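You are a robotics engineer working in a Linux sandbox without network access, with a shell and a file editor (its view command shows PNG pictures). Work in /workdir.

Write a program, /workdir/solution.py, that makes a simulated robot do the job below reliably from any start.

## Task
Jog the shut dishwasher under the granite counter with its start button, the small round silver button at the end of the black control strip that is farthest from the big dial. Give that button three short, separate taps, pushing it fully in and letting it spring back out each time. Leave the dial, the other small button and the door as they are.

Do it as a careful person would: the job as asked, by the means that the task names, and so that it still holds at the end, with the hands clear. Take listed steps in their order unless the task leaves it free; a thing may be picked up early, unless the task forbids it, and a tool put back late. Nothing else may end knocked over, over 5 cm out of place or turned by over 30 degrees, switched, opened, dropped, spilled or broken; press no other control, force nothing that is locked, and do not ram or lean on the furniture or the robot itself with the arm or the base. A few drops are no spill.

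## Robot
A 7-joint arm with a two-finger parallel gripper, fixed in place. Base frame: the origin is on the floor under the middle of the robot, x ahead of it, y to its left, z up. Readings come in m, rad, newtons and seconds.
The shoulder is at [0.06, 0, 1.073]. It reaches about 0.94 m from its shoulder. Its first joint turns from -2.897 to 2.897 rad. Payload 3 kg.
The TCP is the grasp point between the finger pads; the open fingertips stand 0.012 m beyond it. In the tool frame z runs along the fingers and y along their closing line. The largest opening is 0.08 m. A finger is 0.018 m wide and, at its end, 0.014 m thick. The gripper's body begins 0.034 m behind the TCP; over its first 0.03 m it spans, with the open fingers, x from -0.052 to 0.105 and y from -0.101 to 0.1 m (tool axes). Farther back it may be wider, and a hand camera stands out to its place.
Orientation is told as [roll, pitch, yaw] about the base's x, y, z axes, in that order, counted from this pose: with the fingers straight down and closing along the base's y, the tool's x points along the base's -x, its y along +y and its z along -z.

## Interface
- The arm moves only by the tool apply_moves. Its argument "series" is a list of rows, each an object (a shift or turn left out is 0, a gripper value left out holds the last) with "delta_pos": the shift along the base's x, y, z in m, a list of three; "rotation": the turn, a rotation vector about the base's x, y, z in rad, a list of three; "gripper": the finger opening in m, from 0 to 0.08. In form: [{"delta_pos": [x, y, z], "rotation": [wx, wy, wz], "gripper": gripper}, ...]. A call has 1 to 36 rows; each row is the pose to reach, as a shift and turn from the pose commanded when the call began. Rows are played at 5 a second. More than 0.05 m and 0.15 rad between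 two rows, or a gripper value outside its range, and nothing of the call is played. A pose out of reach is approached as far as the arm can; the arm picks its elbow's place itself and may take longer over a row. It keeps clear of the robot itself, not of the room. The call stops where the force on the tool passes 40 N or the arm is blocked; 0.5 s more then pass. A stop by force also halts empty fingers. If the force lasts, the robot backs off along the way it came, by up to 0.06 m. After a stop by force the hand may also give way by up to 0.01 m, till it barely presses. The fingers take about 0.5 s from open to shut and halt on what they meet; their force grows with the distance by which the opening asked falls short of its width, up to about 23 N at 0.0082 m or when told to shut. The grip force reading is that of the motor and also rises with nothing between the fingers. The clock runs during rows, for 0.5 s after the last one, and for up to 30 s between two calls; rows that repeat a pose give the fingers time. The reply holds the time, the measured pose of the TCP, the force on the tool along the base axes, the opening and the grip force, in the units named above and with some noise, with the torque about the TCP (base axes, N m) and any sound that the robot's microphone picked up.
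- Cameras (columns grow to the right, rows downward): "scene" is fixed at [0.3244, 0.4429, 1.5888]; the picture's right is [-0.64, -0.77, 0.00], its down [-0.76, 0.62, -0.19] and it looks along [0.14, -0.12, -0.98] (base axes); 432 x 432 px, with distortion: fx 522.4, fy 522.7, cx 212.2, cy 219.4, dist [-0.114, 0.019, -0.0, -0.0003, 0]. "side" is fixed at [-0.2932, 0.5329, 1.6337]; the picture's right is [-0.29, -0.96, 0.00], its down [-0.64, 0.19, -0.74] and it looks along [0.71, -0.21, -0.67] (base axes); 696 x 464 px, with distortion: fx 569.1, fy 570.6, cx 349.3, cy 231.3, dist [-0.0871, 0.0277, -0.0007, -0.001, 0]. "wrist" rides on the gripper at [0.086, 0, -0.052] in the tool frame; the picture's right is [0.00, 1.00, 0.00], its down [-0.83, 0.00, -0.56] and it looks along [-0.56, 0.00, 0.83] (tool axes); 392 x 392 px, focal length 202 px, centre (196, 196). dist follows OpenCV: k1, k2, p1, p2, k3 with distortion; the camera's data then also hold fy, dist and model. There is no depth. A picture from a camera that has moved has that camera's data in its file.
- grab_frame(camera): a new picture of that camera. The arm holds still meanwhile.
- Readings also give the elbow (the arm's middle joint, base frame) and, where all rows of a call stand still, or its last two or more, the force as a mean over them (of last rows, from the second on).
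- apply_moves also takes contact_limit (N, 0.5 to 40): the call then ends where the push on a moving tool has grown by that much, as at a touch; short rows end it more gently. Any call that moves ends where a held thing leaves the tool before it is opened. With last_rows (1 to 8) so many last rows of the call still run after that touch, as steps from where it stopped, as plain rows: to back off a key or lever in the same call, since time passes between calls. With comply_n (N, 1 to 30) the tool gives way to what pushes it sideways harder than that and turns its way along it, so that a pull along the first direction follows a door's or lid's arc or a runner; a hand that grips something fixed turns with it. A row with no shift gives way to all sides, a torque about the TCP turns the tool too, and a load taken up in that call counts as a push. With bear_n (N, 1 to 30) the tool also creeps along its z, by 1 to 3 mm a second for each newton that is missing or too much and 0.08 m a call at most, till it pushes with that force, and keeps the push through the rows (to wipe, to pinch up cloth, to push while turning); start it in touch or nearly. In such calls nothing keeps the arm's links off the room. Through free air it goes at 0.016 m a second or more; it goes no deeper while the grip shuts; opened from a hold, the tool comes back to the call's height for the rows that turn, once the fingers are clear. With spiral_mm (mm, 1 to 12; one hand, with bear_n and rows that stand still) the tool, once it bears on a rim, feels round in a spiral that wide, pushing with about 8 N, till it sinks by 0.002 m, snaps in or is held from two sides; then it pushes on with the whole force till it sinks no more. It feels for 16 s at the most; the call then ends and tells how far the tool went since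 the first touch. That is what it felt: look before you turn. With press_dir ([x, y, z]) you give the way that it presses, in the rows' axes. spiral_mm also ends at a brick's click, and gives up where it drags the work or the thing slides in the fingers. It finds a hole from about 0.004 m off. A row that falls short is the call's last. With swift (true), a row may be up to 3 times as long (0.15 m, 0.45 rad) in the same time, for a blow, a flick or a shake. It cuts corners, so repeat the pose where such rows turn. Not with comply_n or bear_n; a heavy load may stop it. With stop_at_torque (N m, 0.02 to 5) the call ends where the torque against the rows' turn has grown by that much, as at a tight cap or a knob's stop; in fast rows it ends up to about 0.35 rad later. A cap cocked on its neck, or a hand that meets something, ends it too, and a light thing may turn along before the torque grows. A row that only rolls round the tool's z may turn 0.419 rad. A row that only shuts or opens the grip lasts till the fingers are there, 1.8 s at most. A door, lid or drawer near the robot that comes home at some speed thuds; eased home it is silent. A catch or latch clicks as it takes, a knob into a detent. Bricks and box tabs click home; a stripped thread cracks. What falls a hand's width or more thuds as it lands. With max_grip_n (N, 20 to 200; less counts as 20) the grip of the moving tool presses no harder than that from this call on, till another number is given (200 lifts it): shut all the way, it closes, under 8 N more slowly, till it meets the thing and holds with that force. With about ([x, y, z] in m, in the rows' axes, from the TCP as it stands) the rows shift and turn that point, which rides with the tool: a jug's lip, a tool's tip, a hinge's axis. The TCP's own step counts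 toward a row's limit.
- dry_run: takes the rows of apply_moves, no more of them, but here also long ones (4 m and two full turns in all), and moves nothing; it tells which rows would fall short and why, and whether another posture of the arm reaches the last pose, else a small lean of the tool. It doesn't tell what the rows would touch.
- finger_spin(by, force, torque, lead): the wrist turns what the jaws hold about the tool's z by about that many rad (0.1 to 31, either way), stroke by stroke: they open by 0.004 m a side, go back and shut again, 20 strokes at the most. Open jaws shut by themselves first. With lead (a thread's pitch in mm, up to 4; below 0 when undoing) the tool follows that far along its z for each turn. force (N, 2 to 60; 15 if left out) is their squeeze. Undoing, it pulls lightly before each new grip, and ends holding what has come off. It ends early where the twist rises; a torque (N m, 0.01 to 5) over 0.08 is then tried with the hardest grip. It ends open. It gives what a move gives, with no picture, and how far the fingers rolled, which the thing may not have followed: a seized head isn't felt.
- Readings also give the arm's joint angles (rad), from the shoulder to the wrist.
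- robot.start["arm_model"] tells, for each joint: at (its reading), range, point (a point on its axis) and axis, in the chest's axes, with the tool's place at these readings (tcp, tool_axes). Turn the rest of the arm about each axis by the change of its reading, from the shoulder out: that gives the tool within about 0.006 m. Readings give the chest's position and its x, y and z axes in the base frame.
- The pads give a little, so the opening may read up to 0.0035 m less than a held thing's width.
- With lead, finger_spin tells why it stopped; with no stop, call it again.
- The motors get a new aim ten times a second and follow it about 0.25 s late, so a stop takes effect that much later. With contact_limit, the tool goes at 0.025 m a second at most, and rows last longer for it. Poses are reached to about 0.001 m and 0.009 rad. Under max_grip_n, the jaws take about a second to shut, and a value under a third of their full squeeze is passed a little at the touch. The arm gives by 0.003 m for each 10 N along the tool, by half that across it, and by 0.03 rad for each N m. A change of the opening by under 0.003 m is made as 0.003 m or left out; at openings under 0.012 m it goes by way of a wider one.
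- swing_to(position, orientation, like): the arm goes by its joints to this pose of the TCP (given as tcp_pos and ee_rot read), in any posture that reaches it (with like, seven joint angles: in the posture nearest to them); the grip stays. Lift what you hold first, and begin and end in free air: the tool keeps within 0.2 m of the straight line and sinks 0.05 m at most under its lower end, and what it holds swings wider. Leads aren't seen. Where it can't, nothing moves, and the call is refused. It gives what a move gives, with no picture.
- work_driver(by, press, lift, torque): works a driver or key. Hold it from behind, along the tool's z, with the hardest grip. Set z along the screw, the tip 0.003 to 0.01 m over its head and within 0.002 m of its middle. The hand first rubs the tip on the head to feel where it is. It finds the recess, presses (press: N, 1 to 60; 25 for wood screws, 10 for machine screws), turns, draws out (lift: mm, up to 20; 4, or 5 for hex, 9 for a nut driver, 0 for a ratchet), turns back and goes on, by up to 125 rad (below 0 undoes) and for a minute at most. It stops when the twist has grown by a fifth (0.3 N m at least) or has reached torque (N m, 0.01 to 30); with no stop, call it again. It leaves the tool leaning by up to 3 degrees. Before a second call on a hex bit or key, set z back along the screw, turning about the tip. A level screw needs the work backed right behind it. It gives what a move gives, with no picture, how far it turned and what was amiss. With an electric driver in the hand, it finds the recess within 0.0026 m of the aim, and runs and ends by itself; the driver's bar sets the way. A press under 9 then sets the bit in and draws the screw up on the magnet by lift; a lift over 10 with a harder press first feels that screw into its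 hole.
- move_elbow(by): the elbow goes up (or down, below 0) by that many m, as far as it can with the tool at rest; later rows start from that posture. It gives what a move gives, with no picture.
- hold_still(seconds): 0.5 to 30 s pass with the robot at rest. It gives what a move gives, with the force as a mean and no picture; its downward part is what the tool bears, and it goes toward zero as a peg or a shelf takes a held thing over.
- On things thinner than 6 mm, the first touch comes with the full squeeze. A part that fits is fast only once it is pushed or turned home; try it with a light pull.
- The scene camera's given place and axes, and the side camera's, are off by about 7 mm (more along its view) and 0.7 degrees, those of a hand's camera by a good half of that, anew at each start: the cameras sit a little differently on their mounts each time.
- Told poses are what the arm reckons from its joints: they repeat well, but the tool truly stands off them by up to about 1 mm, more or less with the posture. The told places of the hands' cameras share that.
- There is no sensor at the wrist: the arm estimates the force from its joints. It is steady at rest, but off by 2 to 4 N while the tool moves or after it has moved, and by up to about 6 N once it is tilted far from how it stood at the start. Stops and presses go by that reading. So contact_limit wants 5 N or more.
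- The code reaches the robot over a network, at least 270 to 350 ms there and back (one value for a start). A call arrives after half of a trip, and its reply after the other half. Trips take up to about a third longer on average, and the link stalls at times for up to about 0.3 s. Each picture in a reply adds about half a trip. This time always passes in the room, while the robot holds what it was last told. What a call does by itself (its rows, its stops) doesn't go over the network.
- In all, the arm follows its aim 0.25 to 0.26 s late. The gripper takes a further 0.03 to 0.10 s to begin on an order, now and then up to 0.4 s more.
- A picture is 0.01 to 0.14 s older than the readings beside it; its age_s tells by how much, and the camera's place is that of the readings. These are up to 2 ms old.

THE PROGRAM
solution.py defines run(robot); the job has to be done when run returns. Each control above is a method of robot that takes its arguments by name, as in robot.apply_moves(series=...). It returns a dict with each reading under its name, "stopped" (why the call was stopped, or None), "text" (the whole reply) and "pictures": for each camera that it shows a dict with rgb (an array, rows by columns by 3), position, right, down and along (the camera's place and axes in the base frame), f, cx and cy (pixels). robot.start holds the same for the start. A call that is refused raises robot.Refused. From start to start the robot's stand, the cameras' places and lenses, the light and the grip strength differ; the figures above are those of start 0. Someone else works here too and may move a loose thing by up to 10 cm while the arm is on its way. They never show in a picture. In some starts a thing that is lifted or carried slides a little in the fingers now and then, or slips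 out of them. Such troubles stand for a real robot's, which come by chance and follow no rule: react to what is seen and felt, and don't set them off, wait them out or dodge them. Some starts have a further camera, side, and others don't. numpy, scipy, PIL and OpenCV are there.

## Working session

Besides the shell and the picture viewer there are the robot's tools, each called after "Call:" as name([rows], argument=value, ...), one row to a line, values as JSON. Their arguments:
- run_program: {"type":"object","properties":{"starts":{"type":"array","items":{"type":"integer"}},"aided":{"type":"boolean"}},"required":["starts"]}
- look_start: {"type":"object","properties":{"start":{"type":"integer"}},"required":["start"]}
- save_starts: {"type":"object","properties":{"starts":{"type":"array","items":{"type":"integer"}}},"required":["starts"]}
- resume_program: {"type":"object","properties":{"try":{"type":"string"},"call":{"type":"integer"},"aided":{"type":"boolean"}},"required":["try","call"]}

Start 0 reads:
time: 0.0
tcp_pos: [0.4627, 0.134, 1.0112]
ee_rot: [0.0, 0.0, -0.002]
contact_force: [0.0, 0.0, 0.0]
ft_torque: [0.0, 0.0, 0.0]
width: 0.0799
grip_force: 0.1
joint angles: [0.7, -0.314, -0.375, 2.553, -0.147, 0.887, 0.436]
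elbow: [0.061, -0.0389, 1.3969]
chest position: [-0.0001, -0.0001, 1.0731]
chest axes: [[1.0, -0.0004, 0.0], [0.0004, 1.0, 0.0], [0.0, 0.0, 1.0]]
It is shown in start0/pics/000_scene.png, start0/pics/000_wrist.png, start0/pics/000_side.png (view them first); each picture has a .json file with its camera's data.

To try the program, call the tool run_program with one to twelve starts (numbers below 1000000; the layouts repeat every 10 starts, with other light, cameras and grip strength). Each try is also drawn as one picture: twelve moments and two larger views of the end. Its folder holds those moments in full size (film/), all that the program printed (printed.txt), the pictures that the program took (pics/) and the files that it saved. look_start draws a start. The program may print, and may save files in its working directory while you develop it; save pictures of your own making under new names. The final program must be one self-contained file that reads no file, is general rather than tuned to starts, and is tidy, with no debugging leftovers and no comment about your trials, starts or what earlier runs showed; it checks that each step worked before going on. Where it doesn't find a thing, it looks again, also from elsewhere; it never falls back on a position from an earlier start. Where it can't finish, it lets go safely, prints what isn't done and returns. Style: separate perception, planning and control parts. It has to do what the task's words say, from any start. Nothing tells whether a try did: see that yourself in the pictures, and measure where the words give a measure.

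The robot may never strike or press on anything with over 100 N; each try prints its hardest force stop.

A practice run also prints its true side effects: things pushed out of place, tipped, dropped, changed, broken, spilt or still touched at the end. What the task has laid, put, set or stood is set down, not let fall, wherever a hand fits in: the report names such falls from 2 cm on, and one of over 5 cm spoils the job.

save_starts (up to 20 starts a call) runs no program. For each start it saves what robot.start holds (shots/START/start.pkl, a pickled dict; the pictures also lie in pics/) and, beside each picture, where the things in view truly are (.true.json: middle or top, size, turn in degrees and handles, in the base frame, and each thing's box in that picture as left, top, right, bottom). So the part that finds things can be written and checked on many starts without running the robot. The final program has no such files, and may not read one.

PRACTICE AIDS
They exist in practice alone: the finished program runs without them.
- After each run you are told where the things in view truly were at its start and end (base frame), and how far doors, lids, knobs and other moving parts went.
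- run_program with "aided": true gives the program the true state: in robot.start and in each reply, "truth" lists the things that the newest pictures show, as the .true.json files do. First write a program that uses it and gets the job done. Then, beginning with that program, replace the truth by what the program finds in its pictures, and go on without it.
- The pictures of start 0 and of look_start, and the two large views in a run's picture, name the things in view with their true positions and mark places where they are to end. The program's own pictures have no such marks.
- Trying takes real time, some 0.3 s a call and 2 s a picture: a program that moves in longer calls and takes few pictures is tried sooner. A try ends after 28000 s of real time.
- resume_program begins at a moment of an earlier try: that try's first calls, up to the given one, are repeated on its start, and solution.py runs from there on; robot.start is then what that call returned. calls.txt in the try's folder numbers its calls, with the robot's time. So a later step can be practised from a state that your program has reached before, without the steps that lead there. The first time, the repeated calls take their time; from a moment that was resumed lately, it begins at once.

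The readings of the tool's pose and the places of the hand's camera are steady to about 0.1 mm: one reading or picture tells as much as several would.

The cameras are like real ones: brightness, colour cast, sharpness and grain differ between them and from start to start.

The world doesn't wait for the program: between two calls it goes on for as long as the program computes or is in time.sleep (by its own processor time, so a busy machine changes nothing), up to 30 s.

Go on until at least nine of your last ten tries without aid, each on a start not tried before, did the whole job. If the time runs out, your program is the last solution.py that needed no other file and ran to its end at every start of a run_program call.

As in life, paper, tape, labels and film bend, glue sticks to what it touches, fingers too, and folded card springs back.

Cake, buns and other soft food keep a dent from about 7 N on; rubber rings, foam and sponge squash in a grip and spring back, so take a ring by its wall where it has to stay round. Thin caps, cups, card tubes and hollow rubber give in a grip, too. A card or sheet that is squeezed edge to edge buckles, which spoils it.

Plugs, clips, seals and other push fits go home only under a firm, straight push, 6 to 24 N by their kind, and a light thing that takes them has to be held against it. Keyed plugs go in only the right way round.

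```bash
cd /workdir; ls -laR . | head -50; cat start0/pics/*.json
```

```text
.:
total 16
drwxr-xr-x  4 agent agent 4096 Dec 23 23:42 .
drwxr-xr-x 22 root  root  4096 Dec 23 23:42 ..
drwxr-xr-x  2 agent agent 4096 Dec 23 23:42 pics
drwxr-xr-x  3 agent agent 4096 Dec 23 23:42 start0

./pics:
total 8
drwxr-xr-x 2 agent agent 4096 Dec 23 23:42 .
drwxr-xr-x 4 agent agent 4096 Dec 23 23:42 ..

./start0:
total 12
drwxr-xr-x 3 agent agent 4096 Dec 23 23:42 .
drwxr-xr-x 4 agent agent 4096 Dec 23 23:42 ..
drwxr-xr-x 2 agent agent 4096 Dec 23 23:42 pics

./start0/pics:
total 968
drwxr-xr-x 2 agent agent   4096 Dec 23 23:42 .
drwxr-xr-x 3 agent agent   4096 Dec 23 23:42 ..
-rw-r--r-- 1 agent agent    273 Jan  1  1970 000_scene.json
-rw-r--r-- 1 agent agent 245726 Jan  1  1970 000_scene.png
-rw-r--r-- 1 agent agent    275 Jan  1  1970 000_side.json
-rw-r--r-- 1 agent agent 502819 Jan  1  1970 000_side.png
-rw-r--r-- 1 agent agent    196 Jan  1  1970 000_wrist.json
-rw-r--r-- 1 agent agent 219599 Jan  1  1970 000_wrist.png
{"position": [0.3244, 0.4429, 1.5888], "right": [-0.635, -0.7725, 0.0], "down": [-0.7589, 0.6237, -0.1872], "along": [0.1446, -0.1189, -0.9823], "f": 522.4, "cx": 212.2, "cy": 219.4, "fy": 522.7, "dist": [-0.114, 0.019, -0.0, -0.0003, 0], "model": "radial", "age_s": 0.087}{"position": [-0.2932, 0.5329, 1.6337], "right": [-0.286, -0.9582, 0.0], "down": [-0.6411, 0.1913, -0.7432], "along": [0.7122, -0.2125, -0.669], "f": 569.1, "cx": 349.3, "cy": 231.3, "fy": 570.6, "dist": [-0.0871, 0.0277, -0.0007, -0.001, 0], "model": "radial", "age_s": 0.1}{"position": [0.3755, 0.1336, 1.063], "right": [0.0033, 1.0, -0.0007], "down": [0.8247, -0.0024, 0.5655], "along": [0.5655, -0.0025, -0.8247], "f": 202.1, "cx": 196.0, "cy": 196.0, "age_s": 0.046}
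```

View /workdir/start0/pics/000_scene.png

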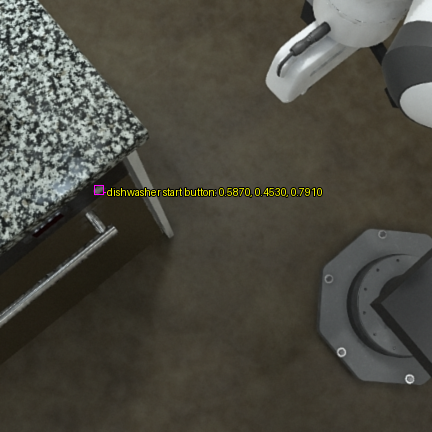

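View /workdir/start0/pics/000_wrist.png

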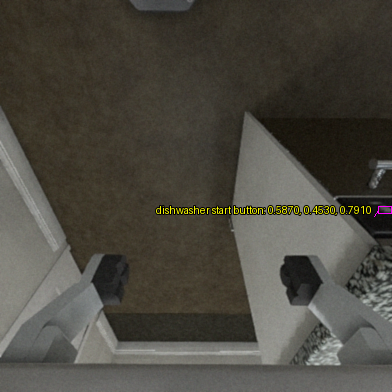

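View /workdir/start0/pics/000_side.png

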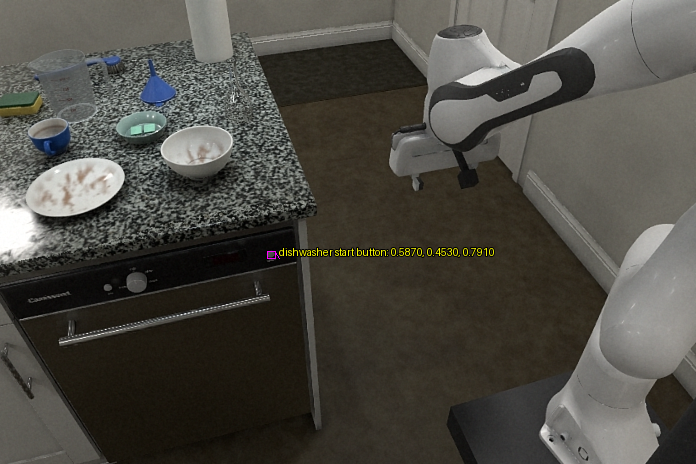

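Call:
save_starts(starts=[0,1,2,3,4,5,6,7,8,9,10,11,12,13,14,15,16,17,18,19])

```text
shots/0: start.pkl, pics/000_scene.true.json, pics/000_wrist.true.json, pics/000_side.true.json
shots/1: start.pkl, pics/000_scene.true.json, pics/000_wrist.true.json, pics/000_side.true.json
shots/2: start.pkl, pics/000_scene.true.json, pics/000_wrist.true.json, pics/000_side.true.json
shots/3: start.pkl, pics/000_scene.true.json, pics/000_wrist.true.json, pics/000_side.true.json
shots/4: start.pkl, pics/000_scene.true.json, pics/000_wrist.true.json, pics/000_side.true.json
shots/5: start.pkl, pics/000_scene.true.json, pics/000_wrist.true.json, pics/000_side.true.json
shots/6: start.pkl, pics/000_scene.true.json, pics/000_wrist.true.json, pics/000_side.true.json
shots/7: start.pkl, pics/000_scene.true.json, pics/000_wrist.true.json, pics/000_side.true.json
shots/8: start.pkl, pics/000_scene.true.json, pics/000_wrist.true.json, pics/000_side.true.json
shots/9: start.pkl, pics/000_scene.true.json, pics/000_wrist.true.json, pics/000_side.true.json
shots/10: start.pkl, pics/000_scene.true.json, pics/000_wrist.true.json, pics/000_side.true.json
shots/11: start.pkl, pics/000_scene.true.json, pics/000_wrist.true.json, pics/000_side.true.json
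shots/12: start.pkl, pics/000_scene.true.json, pics/000_wrist.true.json, pics/000_side.true.json
shots/13: start.pkl, pics/000_scene.true.json, pics/000_wrist.true.json, pics/000_side.true.json
shots/14: start.pkl, pics/000_scene.true.json, pics/000_wrist.true.json, pics/000_side.true.json
shots/15: start.pkl, pics/000_scene.true.json, pics/000_wrist.true.json, pics/000_side.true.json
shots/16: start.pkl, pics/000_scene.true.json, pics/000_wrist.true.json, pics/000_side.true.json
shots/17: start.pkl, pics/000_scene.true.json, pics/000_wrist.true.json, pics/000_side.true.json
shots/18: start.pkl, pics/000_scene.true.json, pics/000_wrist.true.json, pics/000_side.true.json
shots/19: start.pkl, pics/000_scene.true.json, pics/000_wrist.true.json, pics/000_side.true.json
```

```bash
cd /workdir; ls shots/0 shots/0/pics; cat shots/0/pics/*.true.json; python3 -c "
import pickle,json,glob,numpy as np
np.set_printoptions(precision=3,suppress=True)
s=pickle.load(open('shots/0/start.pkl','rb'))
for k,v in s.items():
    if k!='pictures': print(k,':',v)
for i in range(20):
    s=pickle.load(open(f'shots/{i}/start.pkl','rb'))
    print(i,s['tcp_pos'],s['ee_rot'],s['chest position'] if 'chest position' in s else '')
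    for c,p in s['pictures'].items():
        print('   ',c,p['rgb'].shape,p['position'],p['along'],p['f'], open(f'shots/{i}/pics/000_{c}.true.json').read()[:300].replace('\n',''))
"; nproc; python3 -c "import cv2,scipy,numpy;print(cv2.__version__,scipy.__version__,numpy.__version__)"
```

```text
shots/0:
pics
start.pkl

shots/0/pics:
000_scene.json
000_scene.png
000_scene.true.json
000_side.json
000_side.png
000_side.true.json
000_wrist.json
000_wrist.png
000_wrist.true.json
{"time_s": 0.0, "things": [{"name": "dishwasher start button", "centre": [0.587, 0.453, 0.791], "handles": [[0.585, 0.453, 0.791]], "moves": "slides", "axis": [1.0, 0.0, 0.0], "now": -0.0, "shut_open": [0.0, 0.002], "box": [94, 185, 103, 194]}]}{"time_s": 0.0, "things": [{"name": "dishwasher start button", "centre": [0.587, 0.453, 0.791], "handles": [[0.585, 0.453, 0.791]], "moves": "slides", "axis": [1.0, 0.0, 0.0], "now": -0.0, "shut_open": [0.0, 0.002], "box": [267, 251, 275, 258]}]}{"time_s": 0.0, "things": [{"name": "dishwasher start button", "centre": [0.587, 0.453, 0.791], "handles": [[0.585, 0.453, 0.791]], "moves": "slides", "axis": [1.0, 0.0, 0.0], "now": -0.0, "shut_open": [0.0, 0.002], "box": [378, 206, 391, 213]}]}stopped : None
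text : time: 0.0
tcp_pos: [0.4627, 0.134, 1.0112]
ee_rot: [0.0, 0.0, -0.002]
contact_force: [0.0, 0.0, 0.0]
ft_torque: [0.0, 0.0, 0.0]
width: 0.0799
grip_force: 0.1
joint angles: [0.7, -0.314, -0.375, 2.553, -0.147, 0.887, 0.436]
elbow: [0.061, -0.0389, 1.3969]
chest position: [-0.0001, -0.0001, 1.0731]
chest axes: [[1.0, -0.0004, 0.0], [0.0004, 1.0, 0.0], [0.0, 0.0, 1.0]]
time : 0.0
tcp_pos : [0.4627, 0.134, 1.0112]
ee_rot : [0.0, 0.0, -0.002]
contact_force : [0.0, 0.0, 0.0]
ft_torque : [0.0, 0.0, 0.0]
width : 0.0799
grip_force : 0.1
joint angles : [0.7, -0.314, -0.375, 2.553, -0.147, 0.887, 0.436]
elbow : [0.061, -0.0389, 1.3969]
chest position : [-0.0001, -0.0001, 1.0731]
chest axes : [[1.0, -0.0004, 0.0], [0.0004, 1.0, 0.0], [0.0, 0.0, 1.0]]
arm_model : {'at': [0.69918, -0.31398, -0.37472, 2.55324, -0.14713, 0.88663, 0.43651], 'range': [[-2.86234, 2.86234], [-1.72788, 1.72788], [-2.86234, 2.86234], [0.10472, 3.03687], [-2.86234, 2.86234], [-0.57596, 3.12414], [-3.64774, 2.07694]], 'point': [[0.06, 0.0, 0.0], [0.06, 0.0, 0.0], [-0.0147, -0.0628, 0.3006], [0.0606, -0.0389, 0.3243], [0.3825, 0.0971, 0.145], [0.3825, 0.0971, 0.145], [0.4624, 0.1341, 0.038]], 'axis': [[0.0, 0.0, 1.0], [-0.6436, 0.7653, 0.0], [-0.2363, -0.1988, 0.9511], [-0.3325, 0.9363, 0.113], [0.7033, 0.326, -0.6317], [-0.4211, 0.907, -0.0006], [0.0007, -0.0004, -1.0]], 'slides': [False, False, False, False, False, False, False], 'tcp': [0.4625, 0.134, -0.062], 'tool_axes': [[-1.0, 0.0019, -0.0007], [0.0019, 1.0, -0.0004], [0.0007, -0.0004, -1.0]]}
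0 [0.4627, 0.134, 1.0112] [0.0, 0.0, -0.002] [-0.0001, -0.0001, 1.0731]
    scene (432, 432, 3) [0.324 0.443 1.589] [ 0.145 -0.119 -0.982] 522.4 {"time_s": 0.0, "things": [{"name": "dishwasher start button", "centre": [0.587, 0.453, 0.791], "handles": [[0.585, 0.453, 0.791]], "moves": "slides", "axis": [1.0, 0.0, 0.0], "now": -0.0, "shut_open": [0.0, 0.002], "box": [94, 185, 103, 194]}]}
    wrist (392, 392, 3) [0.376 0.134 1.063] [ 0.566 -0.003 -0.825] 202.1 {"time_s": 0.0, "things": [{"name": "dishwasher start button", "centre": [0.587, 0.453, 0.791], "handles": [[0.585, 0.453, 0.791]], "moves": "slides", "axis": [1.0, 0.0, 0.0], "now": -0.0, "shut_open": [0.0, 0.002], "box": [378, 206, 391, 213]}]}
    side (464, 696, 3) [-0.293  0.533  1.634] [ 0.712 -0.212 -0.669] 569.1 {"time_s": 0.0, "things": [{"name": "dishwasher start button", "centre": [0.587, 0.453, 0.791], "handles": [[0.585, 0.453, 0.791]], "moves": "slides", "axis": [1.0, 0.0, 0.0], "now": -0.0, "shut_open": [0.0, 0.002], "box": [267, 251, 275, 258]}]}
1 [0.1334, 0.5238, 1.0114] [0.0, 0.0, -0.001] [-0.0001, -0.0001, 1.0729]
    scene (432, 432, 3) [0.475 0.292 1.678] [-0.101  0.199 -0.975] 522.4 {"time_s": 0.0, "things": [{"name": "dishwasher start button", "centre": [0.687, 0.353, 0.791], "handles": [[0.685, 0.353, 0.791]], "moves": "slides", "axis": [1.0, 0.0, 0.0], "now": -0.0, "shut_open": [0.0, 0.002], "box": [335, 351, 341, 361]}]}
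    wrist (392, 392, 3) [0.046 0.524 1.063] [ 0.563  0.    -0.827] 202.1 {"time_s": 0.0, "things": [{"name": "dishwasher start button", "centre": [0.687, 0.353, 0.791], "handles": [[0.685, 0.353, 0.791]], "moves": "slides", "axis": [1.0, 0.0, 0.0], "now": -0.0, "shut_open": [0.0, 0.002], "box": [136, 323, 142, 330]}]}
    side (464, 696, 3) [0.48  0.915 1.461] [-0.151 -0.71  -0.688] 569.1 {"time_s": 0.0, "things": [{"name": "dishwasher start button", "centre": [0.687, 0.353, 0.791], "handles": [[0.685, 0.353, 0.791]], "moves": "slides", "axis": [1.0, 0.0, 0.0], "now": -0.0, "shut_open": [0.0, 0.002], "box": [132, 324, 138, 335]}]}
2 [0.0865, 0.4698, 0.9882] [-0.002, 0.002, -0.002] [-0.0001, 0.0001, 1.073]
    scene (432, 432, 3) [0.397 0.656 1.602] [-0.086 -0.391 -0.917] 398.7 {"time_s": 0.0, "things": [{"name": "dishwasher start button", "centre": [0.637, 0.403, 0.791], "handles": [[0.635, 0.403, 0.791]], "moves": "slides", "axis": [1.0, 0.0, 0.0], "now": -0.0, "shut_open": [0.0, 0.002], "box": [76, 285, 80, 293]}]}
    wrist (392, 392, 3) [0.   0.47 1.04] [ 0.561 -0.001 -0.828] 202.1 {"time_s": 0.0, "things": [{"name": "dishwasher start button", "centre": [0.637, 0.403, 0.791], "handles": [[0.635, 0.403, 0.791]], "moves": "slides", "axis": [1.0, 0.0, 0.0], "now": -0.0, "shut_open": [0.0, 0.002], "box": [168, 332, 174, 339]}]}
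    side (464, 696, 3) [0.355 1.26  1.549] [-0.013 -0.815 -0.579] 569.1 {"time_s": 0.0, "things": [{"name": "dishwasher start button", "centre": [0.637, 0.403, 0.791], "handles": [[0.635, 0.403, 0.791]], "moves": "slides", "axis": [1.0, 0.0, 0.0], "now": -0.0, "shut_open": [0.0, 0.002], "box": [202, 290, 206, 297]}]}
3 [0.4313, 0.2225, 0.9395] [0.0, 0.0, -0.002] [-0.0001, -0.0, 1.0729]
    scene (432, 432, 3) [0.343 0.494 1.564] [ 0.106 -0.184 -0.977] 522.4 {"time_s": 0.0, "things": [{"name": "dishwasher start button", "centre": [0.587, 0.453, 0.791], "handles": [[0.585, 0.453, 0.791]], "moves": "slides", "axis": [1.0, 0.0, 0.0], "now": -0.0, "shut_open": [0.0, 0.002], "box": [88, 225, 96, 236]}]}
    wrist (392, 392, 3) [0.344 0.223 0.991] [ 0.563 -0.    -0.826] 202.1 {"time_s": 0.0, "things": [{"name": "dishwasher start button", "centre": [0.587, 0.453, 0.791], "handles": [[0.585, 0.453, 0.791]], "moves": "slides", "axis": [1.0, 0.0, 0.0], "now": -0.0, "shut_open": [0.0, 0.002], "box": [344, 251, 357, 262]}]}
    side (464, 696, 3) [-0.148  0.993  1.445] [ 0.568 -0.632 -0.527] 569.1 {"time_s": 0.0, "things": [{"name": "dishwasher start button", "centre": [0.587, 0.453, 0.791], "handles": [[0.585, 0.453, 0.791]], "moves": "slides", "axis": [1.0, 0.0, 0.0], "now": -0.0, "shut_open": [0.0, 0.002], "box": [251, 269, 259, 278]}]}
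4 [0.47, 0.1203, 0.9645] [0.0, 0.0, 0.0] [0.0001, -0.0, 1.0729]
    scene (432, 432, 3) [0.471 0.334 1.59 ] [ 0.045 -0.069 -0.997] 522.4 {"time_s": 0.0, "things": [{"name": "dishwasher start button", "centre": [0.687, 0.353, 0.791], "handles": [[0.685, 0.353, 0.791]], "moves": "slides", "axis": [1.0, 0.0, 0.0], "now": -0.0, "shut_open": [0.0, 0.002], "box": [79, 186, 88, 196]}]}
    wrist (392, 392, 3) [0.383 0.12  1.017] [ 0.562 -0.    -0.827] 202.1 {"time_s": 0.0, "things": [{"name": "dishwasher start button", "centre": [0.687, 0.353, 0.791], "handles": [[0.685, 0.353, 0.791]], "moves": "slides", "axis": [1.0, 0.0, 0.0], "now": -0.0, "shut_open": [0.0, 0.002], "box": [328, 261, 337, 270]}]}
    side (464, 696, 3) [0.052 0.904 1.553] [ 0.456 -0.628 -0.63 ] 569.1 {"time_s": 0.0, "things": [{"name": "dishwasher start button", "centre": [0.687, 0.353, 0.791], "handles": [[0.685, 0.353, 0.791]], "moves": "slides", "axis": [1.0, 0.0, 0.0], "now": -0.0, "shut_open": [0.0, 0.002], "box": [242, 265, 249, 273]}]}
5 [0.4799, 0.0732, 0.9995] [0.0, 0.0, 0.0] [0.0002, 0.0, 1.0731]
    scene (432, 432, 3) [0.386 0.204 1.615] [ 0.105  0.203 -0.974] 522.4 {"time_s": 0.0, "things": [{"name": "dishwasher start button", "centre": [0.637, 0.403, 0.791], "handles": [[0.635, 0.403, 0.791]], "moves": "slides", "axis": [1.0, 0.0, 0.0], "now": -0.0, "shut_open": [0.0, 0.002], "box": [292, 162, 299, 172]}]}
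    wrist (392, 392, 3) [0.394 0.074 1.052] [ 0.561  0.002 -0.828] 202.1 {"time_s": 0.0, "things": [{"name": "dishwasher start button", "centre": [0.637, 0.403, 0.791], "handles": [[0.635, 0.403, 0.791]], "moves": "slides", "axis": [1.0, 0.0, 0.0], "now": -0.0, "shut_open": [0.0, 0.002], "box": [376, 222, 388, 229]}]}
    side (464, 696, 3) [0.042 0.615 1.328] [ 0.652 -0.478 -0.589] 569.1 {"time_s": 0.0, "things": [{"name": "dishwasher start button", "centre": [0.637, 0.403, 0.791], "handles": [[0.635, 0.403, 0.791]], "moves": "slides", "axis": [1.0, 0.0, 0.0], "now": -0.0, "shut_open": [0.0, 0.002], "box": [215, 278, 227, 289]}]}
6 [0.4714, 0.1151, 0.9428] [0.002, 0.0, -0.003] [-0.0001, 0.0001, 1.073]
    scene (432, 432, 3) [0.29  0.186 1.598] [ 0.187  0.287 -0.939] 522.4 {"time_s": 0.0, "things": [{"name": "dishwasher start button", "centre": [0.587, 0.453, 0.791], "handles": [[0.585, 0.453, 0.791]], "moves": "slides", "axis": [1.0, 0.0, 0.0], "now": -0.0, "shut_open": [0.0, 0.002], "box": [267, 169, 274, 179]}]}
    wrist (392, 392, 3) [0.385 0.116 0.995] [ 0.562 -0.    -0.827] 202.1 {"time_s": 0.0, "things": [{"name": "dishwasher start button", "centre": [0.587, 0.453, 0.791], "handles": [[0.585, 0.453, 0.791]], "moves": "slides", "axis": [1.0, 0.0, 0.0], "now": -0.0, "shut_open": [0.0, 0.002]}]}
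    side (464, 696, 3) [0.017 0.88  1.679] [ 0.414 -0.534 -0.737] 569.1 {"time_s": 0.0, "things": [{"name": "dishwasher start button", "centre": [0.587, 0.453, 0.791], "handles": [[0.585, 0.453, 0.791]], "moves": "slides", "axis": [1.0, 0.0, 0.0], "now": -0.0, "shut_open": [0.0, 0.002], "box": [249, 274, 257, 281]}]}
7 [0.4721, 0.0279, 0.9611] [0.001, -0.002, 0.0] [0.0, 0.0001, 1.0729]
    scene (432, 432, 3) [0.366 0.059 1.595] [ 0.193  0.359 -0.913] 522.4 {"time_s": 0.0, "things": [{"name": "dishwasher start button", "centre": [0.687, 0.353, 0.791], "handles": [[0.685, 0.353, 0.791]], "moves": "slides", "axis": [1.0, 0.0, 0.0], "now": -0.0, "shut_open": [0.0, 0.002], "box": [290, 187, 297, 196]}]}
    wrist (392, 392, 3) [0.385 0.029 1.013] [ 0.564  0.002 -0.826] 202.1 {"time_s": 0.0, "things": [{"name": "dishwasher start button", "centre": [0.687, 0.353, 0.791], "handles": [[0.685, 0.353, 0.791]], "moves": "slides", "axis": [1.0, 0.0, 0.0], "now": -0.0, "shut_open": [0.0, 0.002], "box": [373, 262, 386, 271]}]}
    side (464, 696, 3) [0.247 0.629 1.402] [ 0.408 -0.569 -0.714] 569.1 {"time_s": 0.0, "things": [{"name": "dishwasher start button", "centre": [0.687, 0.353, 0.791], "handles": [[0.685, 0.353, 0.791]], "moves": "slides", "axis": [1.0, 0.0, 0.0], "now": -0.0, "shut_open": [0.0, 0.002], "box": [202, 290, 212, 301]}]}
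8 [0.4775, 0.0846, 1.0264] [0.0, 0.0, 0.0] [-0.0, -0.0002, 1.0729]
    scene (432, 432, 3) [0.263 0.203 1.586] [ 0.219  0.133 -0.967] 522.4 {"time_s": 0.0, "things": [{"name": "dishwasher start button", "centre": [0.587, 0.353, 0.791], "handles": [[0.585, 0.353, 0.791]], "moves": "slides", "axis": [1.0, 0.0, 0.0], "now": -0.0, "shut_open": [0.0, 0.002], "box": [229, 133, 239, 140]}]}
    wrist (392, 392, 3) [0.391 0.084 1.078] [ 0.562 -0.001 -0.827] 202.1 {"time_s": 0.0, "things": [{"name": "dishwasher start button", "centre": [0.587, 0.353, 0.791], "handles": [[0.585, 0.353, 0.791]], "moves": "slides", "axis": [1.0, 0.0, 0.0], "now": -0.0, "shut_open": [0.0, 0.002], "box": [343, 191, 355, 198]}]}
    side (464, 696, 3) [0.152 0.734 1.284] [ 0.408 -0.741 -0.533] 569.1 {"time_s": 0.0, "things": [{"name": "dishwasher start button", "centre": [0.587, 0.353, 0.791], "handles": [[0.585, 0.353, 0.791]], "moves": "slides", "axis": [1.0, 0.0, 0.0], "now": -0.0, "shut_open": [0.0, 0.002], "box": [192, 326, 203, 338]}]}
9 [0.4704, 0.1178, 0.9521] [0.002, 0.0, -0.002] [-0.0002, -0.0, 1.0729]
    scene (432, 432, 3) [0.485 0.312 1.59 ] [ 0.02  -0.03  -0.999] 522.4 {"time_s": 0.0, "things": [{"name": "dishwasher start button", "centre": [0.687, 0.353, 0.791], "handles": [[0.685, 0.353, 0.791]], "moves": "slides", "axis": [1.0, 0.0, 0.0], "now": -0.0, "shut_open": [0.0, 0.002], "box": [92, 259, 96, 269]}]}
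    wrist (392, 392, 3) [0.385 0.118 1.004] [ 0.562 -0.    -0.827] 202.1 {"time_s": 0.0, "things": [{"name": "dishwasher start button", "centre": [0.687, 0.353, 0.791], "handles": [[0.685, 0.353, 0.791]], "moves": "slides", "axis": [1.0, 0.0, 0.0], "now": -0.0, "shut_open": [0.0, 0.002], "box": [321, 266, 332, 275]}]}
    side (464, 696, 3) [0.151 0.707 1.249] [ 0.542 -0.677 -0.498] 569.1 {"time_s": 0.0, "things": [{"name": "dishwasher start button", "centre": [0.687, 0.353, 0.791], "handles": [[0.685, 0.353, 0.791]], "moves": "slides", "axis": [1.0, 0.0, 0.0], "now": -0.0, "shut_open": [0.0, 0.002], "box": [198, 297, 209, 309]}]}
10 [0.4223, 0.191, 1.0048] [0.0, 0.0, 0.0] [-0.0, -0.0, 1.073]
    scene (432, 432, 3) [0.234 0.418 1.56 ] [ 0.296 -0.084 -0.952] 522.4 {"time_s": 0.0, "things": [{"name": "dishwasher start button", "centre": [0.587, 0.453, 0.791], "handles": [[0.585, 0.453, 0.791]], "moves": "slides", "axis": [1.0, 0.0, 0.0], "now": -0.0, "shut_open": [0.0, 0.002], "box": [121, 168, 131, 175]}]}
    wrist (392, 392, 3) [0.336 0.192 1.057] [ 0.561  0.001 -0.828] 202.1 {"time_s": 0.0, "things": [{"name": "dishwasher start button", "centre": [0.587, 0.453, 0.791], "handles": [[0.585, 0.453, 0.791]], "moves": "slides", "axis": [1.0, 0.0, 0.0], "now": -0.0, "shut_open": [0.0, 0.002], "box": [338, 226, 350, 233]}]}
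    side (464, 696, 3) [-0.298  0.689  1.545] [ 0.724 -0.34  -0.6  ] 569.1 {"time_s": 0.0, "things": [{"name": "dishwasher start button", "centre": [0.587, 0.453, 0.791], "handles": [[0.585, 0.453, 0.791]], "moves": "slides", "axis": [1.0, 0.0, 0.0], "now": -0.0, "shut_open": [0.0, 0.002], "box": [265, 255, 273, 262]}]}
11 [0.5409, 0.1234, 0.9498] [0.0, 0.0, 0.0] [0.0001, 0.0001, 1.0729]
    scene (432, 432, 3) [0.407 0.235 1.589] [ 0.15   0.087 -0.985] 522.4 {"time_s": 0.0, "things": [{"name": "dishwasher start button", "centre": [0.687, 0.353, 0.791], "handles": [[0.685, 0.353, 0.791]], "moves": "slides", "axis": [1.0, 0.0, 0.0], "now": -0.0, "shut_open": [0.0, 0.002], "box": [235, 116, 244, 124]}]}
    wrist (392, 392, 3) [0.456 0.123 1.002] [ 0.562 -0.    -0.827] 202.1 {"time_s": 0.0, "things": [{"name": "dishwasher start button", "centre": [0.687, 0.353, 0.791], "handles": [[0.685, 0.353, 0.791]], "moves": "slides", "axis": [1.0, 0.0, 0.0], "now": -0.0, "shut_open": [0.0, 0.002], "box": [341, 244, 354, 253]}]}
    side (464, 696, 3) [0.128 0.843 1.656] [ 0.382 -0.571 -0.726] 569.1 {"time_s": 0.0, "things": [{"name": "dishwasher start button", "centre": [0.687, 0.353, 0.791], "handles": [[0.685, 0.353, 0.791]], "moves": "slides", "axis": [1.0, 0.0, 0.0], "now": -0.0, "shut_open": [0.0, 0.002], "box": [248, 264, 254, 273]}]}
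12 [0.3951, 0.0999, 1.0192] [0.0, 0.0, -0.002] [-0.0002, -0.0001, 1.0731]
    scene (432, 432, 3) [0.387 0.283 1.607] [ 0.107  0.075 -0.991] 522.4 {"time_s": 0.0, "things": [{"name": "dishwasher start button", "centre": [0.637, 0.403, 0.791], "handles": [[0.635, 0.403, 0.791]], "moves": "slides", "axis": [1.0, 0.0, 0.0], "now": -0.0, "shut_open": [0.0, 0.002], "box": [230, 107, 239, 116]}]}
    wrist (392, 392, 3) [0.309 0.099 1.071] [ 0.562  0.    -0.827] 202.1 {"time_s": 0.0, "things": [{"name": "dishwasher start button", "centre": [0.637, 0.403, 0.791], "handles": [[0.635, 0.403, 0.791]], "moves": "slides", "axis": [1.0, 0.0, 0.0], "now": -0.0, "shut_open": [0.0, 0.002], "box": [339, 248, 349, 256]}]}
    side (464, 696, 3) [0.239 0.817 1.25 ] [ 0.355 -0.789 -0.501] 569.1 {"time_s": 0.0, "things": [{"name": "dishwasher start button", "centre": [0.637, 0.403, 0.791], "handles": [[0.635, 0.403, 0.791]], "moves": "slides", "axis": [1.0, 0.0, 0.0], "now": -0.0, "shut_open": [0.0, 0.002], "box": [180, 336, 190, 349]}]}
13 [0.4934, 0.065, 0.9232] [0.0, 0.0, -0.002] [-0.0, 0.0001, 1.073]
    scene (432, 432, 3) [0.379 0.14  1.625] [ 0.043  0.352 -0.935] 522.4 {"time_s": 0.0, "things": [{"name": "dishwasher start button", "centre": [0.587, 0.453, 0.791], "handles": [[0.585, 0.453, 0.791]], "moves": "slides", "axis": [1.0, 0.0, 0.0], "now": -0.0, "shut_open": [0.0, 0.002], "box": [307, 213, 312, 222]}]}
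    wrist (392, 392, 3) [0.406 0.065 0.975] [ 0.561 -0.001 -0.827] 202.1 {"time_s": 0.0, "things": [{"name": "dishwasher start button", "centre": [0.587, 0.453, 0.791], "handles": [[0.585, 0.453, 0.791]], "moves": "slides", "axis": [1.0, 0.0, 0.0], "now": -0.0, "shut_open": [0.0, 0.002]}]}
    side (464, 696, 3) [0.232 0.715 1.436] [ 0.305 -0.58  -0.755] 569.1 {"time_s": 0.0, "things": [{"name": "dishwasher start button", "centre": [0.587, 0.453, 0.791], "handles": [[0.585, 0.453, 0.791]], "moves": "slides", "axis": [1.0, 0.0, 0.0], "now": -0.0, "shut_open": [0.0, 0.002], "box": [199, 313, 209, 325]}]}
14 [0.3202, 0.3647, 0.9911] [0.0, 0.0, -0.003] [0.0001, -0.0, 1.0731]
    scene (432, 432, 3) [0.448 0.327 1.583] [ 0.083 -0.059 -0.995] 522.4 {"time_s": 0.0, "things": [{"name": "dishwasher start button", "centre": [0.687, 0.353, 0.791], "handles": [[0.685, 0.353, 0.791]], "moves": "slides", "axis": [1.0, 0.0, 0.0], "now": -0.0, "shut_open": [0.0, 0.002], "box": [102, 152, 112, 160]}]}
    wrist (392, 392, 3) [0.234 0.364 1.043] [ 0.561 -0.001 -0.828] 202.1 {"time_s": 0.0, "things": [{"name": "dishwasher start button", "centre": [0.687, 0.353, 0.791], "handles": [[0.685, 0.353, 0.791]], "moves": "slides", "axis": [1.0, 0.0, 0.0], "now": -0.0, "shut_open": [0.0, 0.002], "box": [185, 295, 193, 303]}]}
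    side (464, 696, 3) [0.494 0.884 1.241] [-0.01  -0.861 -0.508] 569.1 {"time_s": 0.0, "things": [{"name": "dishwasher start button", "centre": [0.687, 0.353, 0.791], "handles": [[0.685, 0.353, 0.791]], "moves": "slides", "axis": [1.0, 0.0, 0.0], "now": -0.0, "shut_open": [0.0, 0.002], "box": [179, 322, 185, 336]}]}
15 [0.3885, 0.2909, 1.001] [0.0, 0.0, 0.0] [-0.0, 0.0001, 1.0731]
    scene (432, 432, 3) [0.402 0.546 1.536] [ 0.08  -0.313 -0.947] 522.4 {"time_s": 0.0, "things": [{"name": "dishwasher start button", "centre": [0.637, 0.403, 0.791], "handles": [[0.635, 0.403, 0.791]], "moves": "slides", "axis": [1.0, 0.0, 0.0], "now": -0.0, "shut_open": [0.0, 0.002], "box": [82, 247, 89, 258]}]}
    wrist (392, 392, 3) [0.301 0.291 1.053] [ 0.564 -0.001 -0.826] 202.1 {"time_s": 0.0, "things": [{"name": "dishwasher start button", "centre": [0.637, 0.403, 0.791], "handles": [[0.635, 0.403, 0.791]], "moves": "slides", "axis": [1.0, 0.0, 0.0], "now": -0.0, "shut_open": [0.0, 0.002], "box": [245, 257, 254, 265]}]}
    side (464, 696, 3) [-0.274  0.664  1.508] [ 0.747 -0.354 -0.562] 569.1 {"time_s": 0.0, "things": [{"name": "dishwasher start button", "centre": [0.637, 0.403, 0.791], "handles": [[0.635, 0.403, 0.791]], "moves": "slides", "axis": [1.0, 0.0, 0.0], "now": -0.0, "shut_open": [0.0, 0.002], "box": [276, 264, 283, 270]}]}
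16 [0.4798, 0.1623, 1.0232] [0.0, 0.0, 0.0] [0.0, -0.0001, 1.0731]
    scene (432, 432, 3) [0.193 0.25  1.56 ] [ 0.345  0.196 -0.918] 522.4 {"time_s": 0.0, "things": [{"name": "dishwasher start button", "centre": [0.587, 0.453, 0.791], "handles": [[0.585, 0.453, 0.791]], "moves": "slides", "axis": [1.0, 0.0, 0.0], "now": -0.0, "shut_open": [0.0, 0.002], "box": [221, 157, 230, 165]}]}
    wrist (392, 392, 3) [0.393 0.162 1.075] [ 0.562 -0.    -0.827] 202.1 {"time_s": 0.0, "things": [{"name": "dishwasher start button", "centre": [0.587, 0.453, 0.791], "handles": [[0.585, 0.453, 0.791]], "moves": "slides", "axis": [1.0, 0.0, 0.0], "now": -0.0, "shut_open": [0.0, 0.002], "box": [359, 191, 371, 198]}]}
    side (464, 696, 3) [0.385 0.843 1.347] [ 0.064 -0.722 -0.689] 569.1 {"time_s": 0.0, "things": [{"name": "dishwasher start button", "centre": [0.587, 0.453, 0.791], "handles": [[0.585, 0.453, 0.791]], "moves": "slides", "axis": [1.0, 0.0, 0.0], "now": -0.0, "shut_open": [0.0, 0.002], "box": [204, 328, 210, 342]}]}
17 [0.47, 0.1198, 0.9459] [0.0, 0.001, -0.002] [0.0002, -0.0, 1.073]
    scene (432, 432, 3) [0.499 0.328 1.592] [-0.002 -0.057 -0.998] 522.4 {"time_s": 0.0, "things": [{"name": "dishwasher start button", "centre": [0.687, 0.353, 0.791], "handles": [[0.685, 0.353, 0.791]], "moves": "slides", "axis": [1.0, 0.0, 0.0], "now": -0.0, "shut_open": [0.0, 0.002], "box": [87, 265, 91, 275]}]}
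    wrist (392, 392, 3) [0.384 0.12  0.998] [ 0.562  0.002 -0.827] 202.1 {"time_s": 0.0, "things": [{"name": "dishwasher start button", "centre": [0.687, 0.353, 0.791], "handles": [[0.685, 0.353, 0.791]], "moves": "slides", "axis": [1.0, 0.0, 0.0], "now": -0.0, "shut_open": [0.0, 0.002]}]}
    side (464, 696, 3) [0.112 0.675 1.247] [ 0.603 -0.631 -0.488] 569.1 {"time_s": 0.0, "things": [{"name": "dishwasher start button", "centre": [0.687, 0.353, 0.791], "handles": [[0.685, 0.353, 0.791]], "moves": "slides", "axis": [1.0, 0.0, 0.0], "now": -0.0, "shut_open": [0.0, 0.002], "box": [201, 294, 212, 306]}]}
18 [0.1562, 0.3648, 0.9983] [0.0, 0.0, 0.0] [-0.0001, -0.0, 1.0729]
    scene (432, 432, 3) [0.266 0.289 1.607] [ 0.213 -0.01  -0.977] 522.4 {"time_s": 0.0, "things": [{"name": "dishwasher start button", "centre": [0.587, 0.353, 0.791], "handles": [[0.585, 0.353, 0.791]], "moves": "slides", "axis": [1.0, 0.0, 0.0], "now": -0.0, "shut_open": [0.0, 0.002], "box": [162, 133, 171, 138]}]}
    wrist (392, 392, 3) [0.07  0.364 1.05 ] [ 0.561 -0.    -0.828] 202.1 {"time_s": 0.0, "things": [{"name": "dishwasher start button", "centre": [0.587, 0.353, 0.791], "handles": [[0.585, 0.353, 0.791]], "moves": "slides", "axis": [1.0, 0.0, 0.0], "now": -0.0, "shut_open": [0.0, 0.002], "box": [189, 307, 195, 314]}]}
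    side (464, 696, 3) [ 0.521 -0.253  1.33 ] [-0.199  0.799 -0.567] 569.1 {"time_s": 0.0, "things": [{"name": "dishwasher start button", "centre": [0.587, 0.353, 0.791], "handles": [[0.585, 0.353, 0.791]], "moves": "slides", "axis": [1.0, 0.0, 0.0], "now": -0.0, "shut_open": [0.0, 0.002], "box": [506, 314, 511, 326]}]}
19 [0.4082, 0.2827, 0.9867] [0.0, -0.002, -0.002] [-0.0, -0.0, 1.0729]
    scene (432, 432, 3) [0.41  0.473 1.905] [ 0.085 -0.175 -0.981] 522.4 {"time_s": 0.0, "things": [{"name": "dishwasher start button", "centre": [0.687, 0.353, 0.791], "handles": [[0.685, 0.353, 0.791]], "moves": "slides", "axis": [1.0, 0.0, 0.0], "now": -0.0, "shut_open": [0.0, 0.002], "box": [117, 215, 122, 222]}]}
    wrist (392, 392, 3) [0.322 0.282 1.039] [ 0.563  0.001 -0.827] 202.1 {"time_s": 0.0, "things": [{"name": "dishwasher start button", "centre": [0.687, 0.353, 0.791], "handles": [[0.685, 0.353, 0.791]], "moves": "slides", "axis": [1.0, 0.0, 0.0], "now": -0.0, "shut_open": [0.0, 0.002], "box": [227, 271, 235, 279]}]}
    side (464, 696, 3) [ 0.413 -0.138  1.408] [ 0.123  0.726 -0.676] 569.1 {"time_s": 0.0, "things": [{"name": "dishwasher start button", "centre": [0.687, 0.353, 0.791], "handles": [[0.685, 0.353, 0.791]], "moves": "slides", "axis": [1.0, 0.0, 0.0], "now": -0.0, "shut_open": [0.0, 0.002], "box": [475, 294, 482, 306]}]}
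2
4.12.0 1.16.1 2.3.5
```

```bash
cd /workdir; mkdir -p dev; cat > dev/mont.py <<'E'
import pickle,numpy as np,cv2
for cam,cols in (('side',3),('scene',5),('wrist',5)):
    for b,rng in enumerate((range(0,10),range(10,20))):
        ims=[]
        for i in rng:
            s=pickle.load(open(f'shots/{i}/start.pkl','rb'))
            im=np.ascontiguousarray(s['pictures'][cam]['rgb'][...,::-1])
            cv2.putText(im,str(i),(5,20),0,0.7,(0,255,255),2)
            ims.append(im)
        while len(ims)%cols: ims.append(ims[0]*0)
        cv2.imwrite(f'dev/m_{cam}{b}.png',np.vstack([np.hstack(ims[k:k+cols]) for k in range(0,len(ims),cols)]))
E
python3 dev/mont.py; python3 -c "
import pickle
s=pickle.load(open('shots/0/start.pkl','rb'))
for c,p in s['pictures'].items(): print(c,{k:(type(v).__name__ if k=='rgb' else v) for k,v in p.items()}, p['rgb'].dtype)"
```

```text
scene {'position': array([0.3244, 0.4429, 1.5888]), 'right': array([-0.635 , -0.7725,  0.    ]), 'down': array([-0.7589,  0.6237, -0.1872]), 'along': array([ 0.1446, -0.1189, -0.9823]), 'f': 522.4, 'cx': 212.2, 'cy': 219.4, 'fy': 522.7, 'dist': array([-0.114 ,  0.019 , -0.    , -0.0003,  0.    ]), 'model': 'radial', 'age_s': 0.087, 'rgb': 'ndarray'} uint8
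wrist {'position': array([0.3755, 0.1336, 1.063 ]), 'right': array([ 3.3e-03,  1.0e+00, -7.0e-04]), 'down': array([ 0.8247, -0.0024,  0.5655]), 'along': array([ 0.5655, -0.0025, -0.8247]), 'f': 202.1, 'cx': 196.0, 'cy': 196.0, 'age_s': 0.046, 'rgb': 'ndarray'} uint8
side {'position': array([-0.2932,  0.5329,  1.6337]), 'right': array([-0.286 , -0.9582,  0.    ]), 'down': array([-0.6411,  0.1913, -0.7432]), 'along': array([ 0.7122, -0.2125, -0.669 ]), 'f': 569.1, 'cx': 349.3, 'cy': 231.3, 'fy': 570.6, 'dist': array([-0.0871,  0.0277, -0.0007, -0.001 ,  0.    ]), 'model': 'radial', 'age_s': 0.1, 'rgb': 'ndarray'} uint8
```

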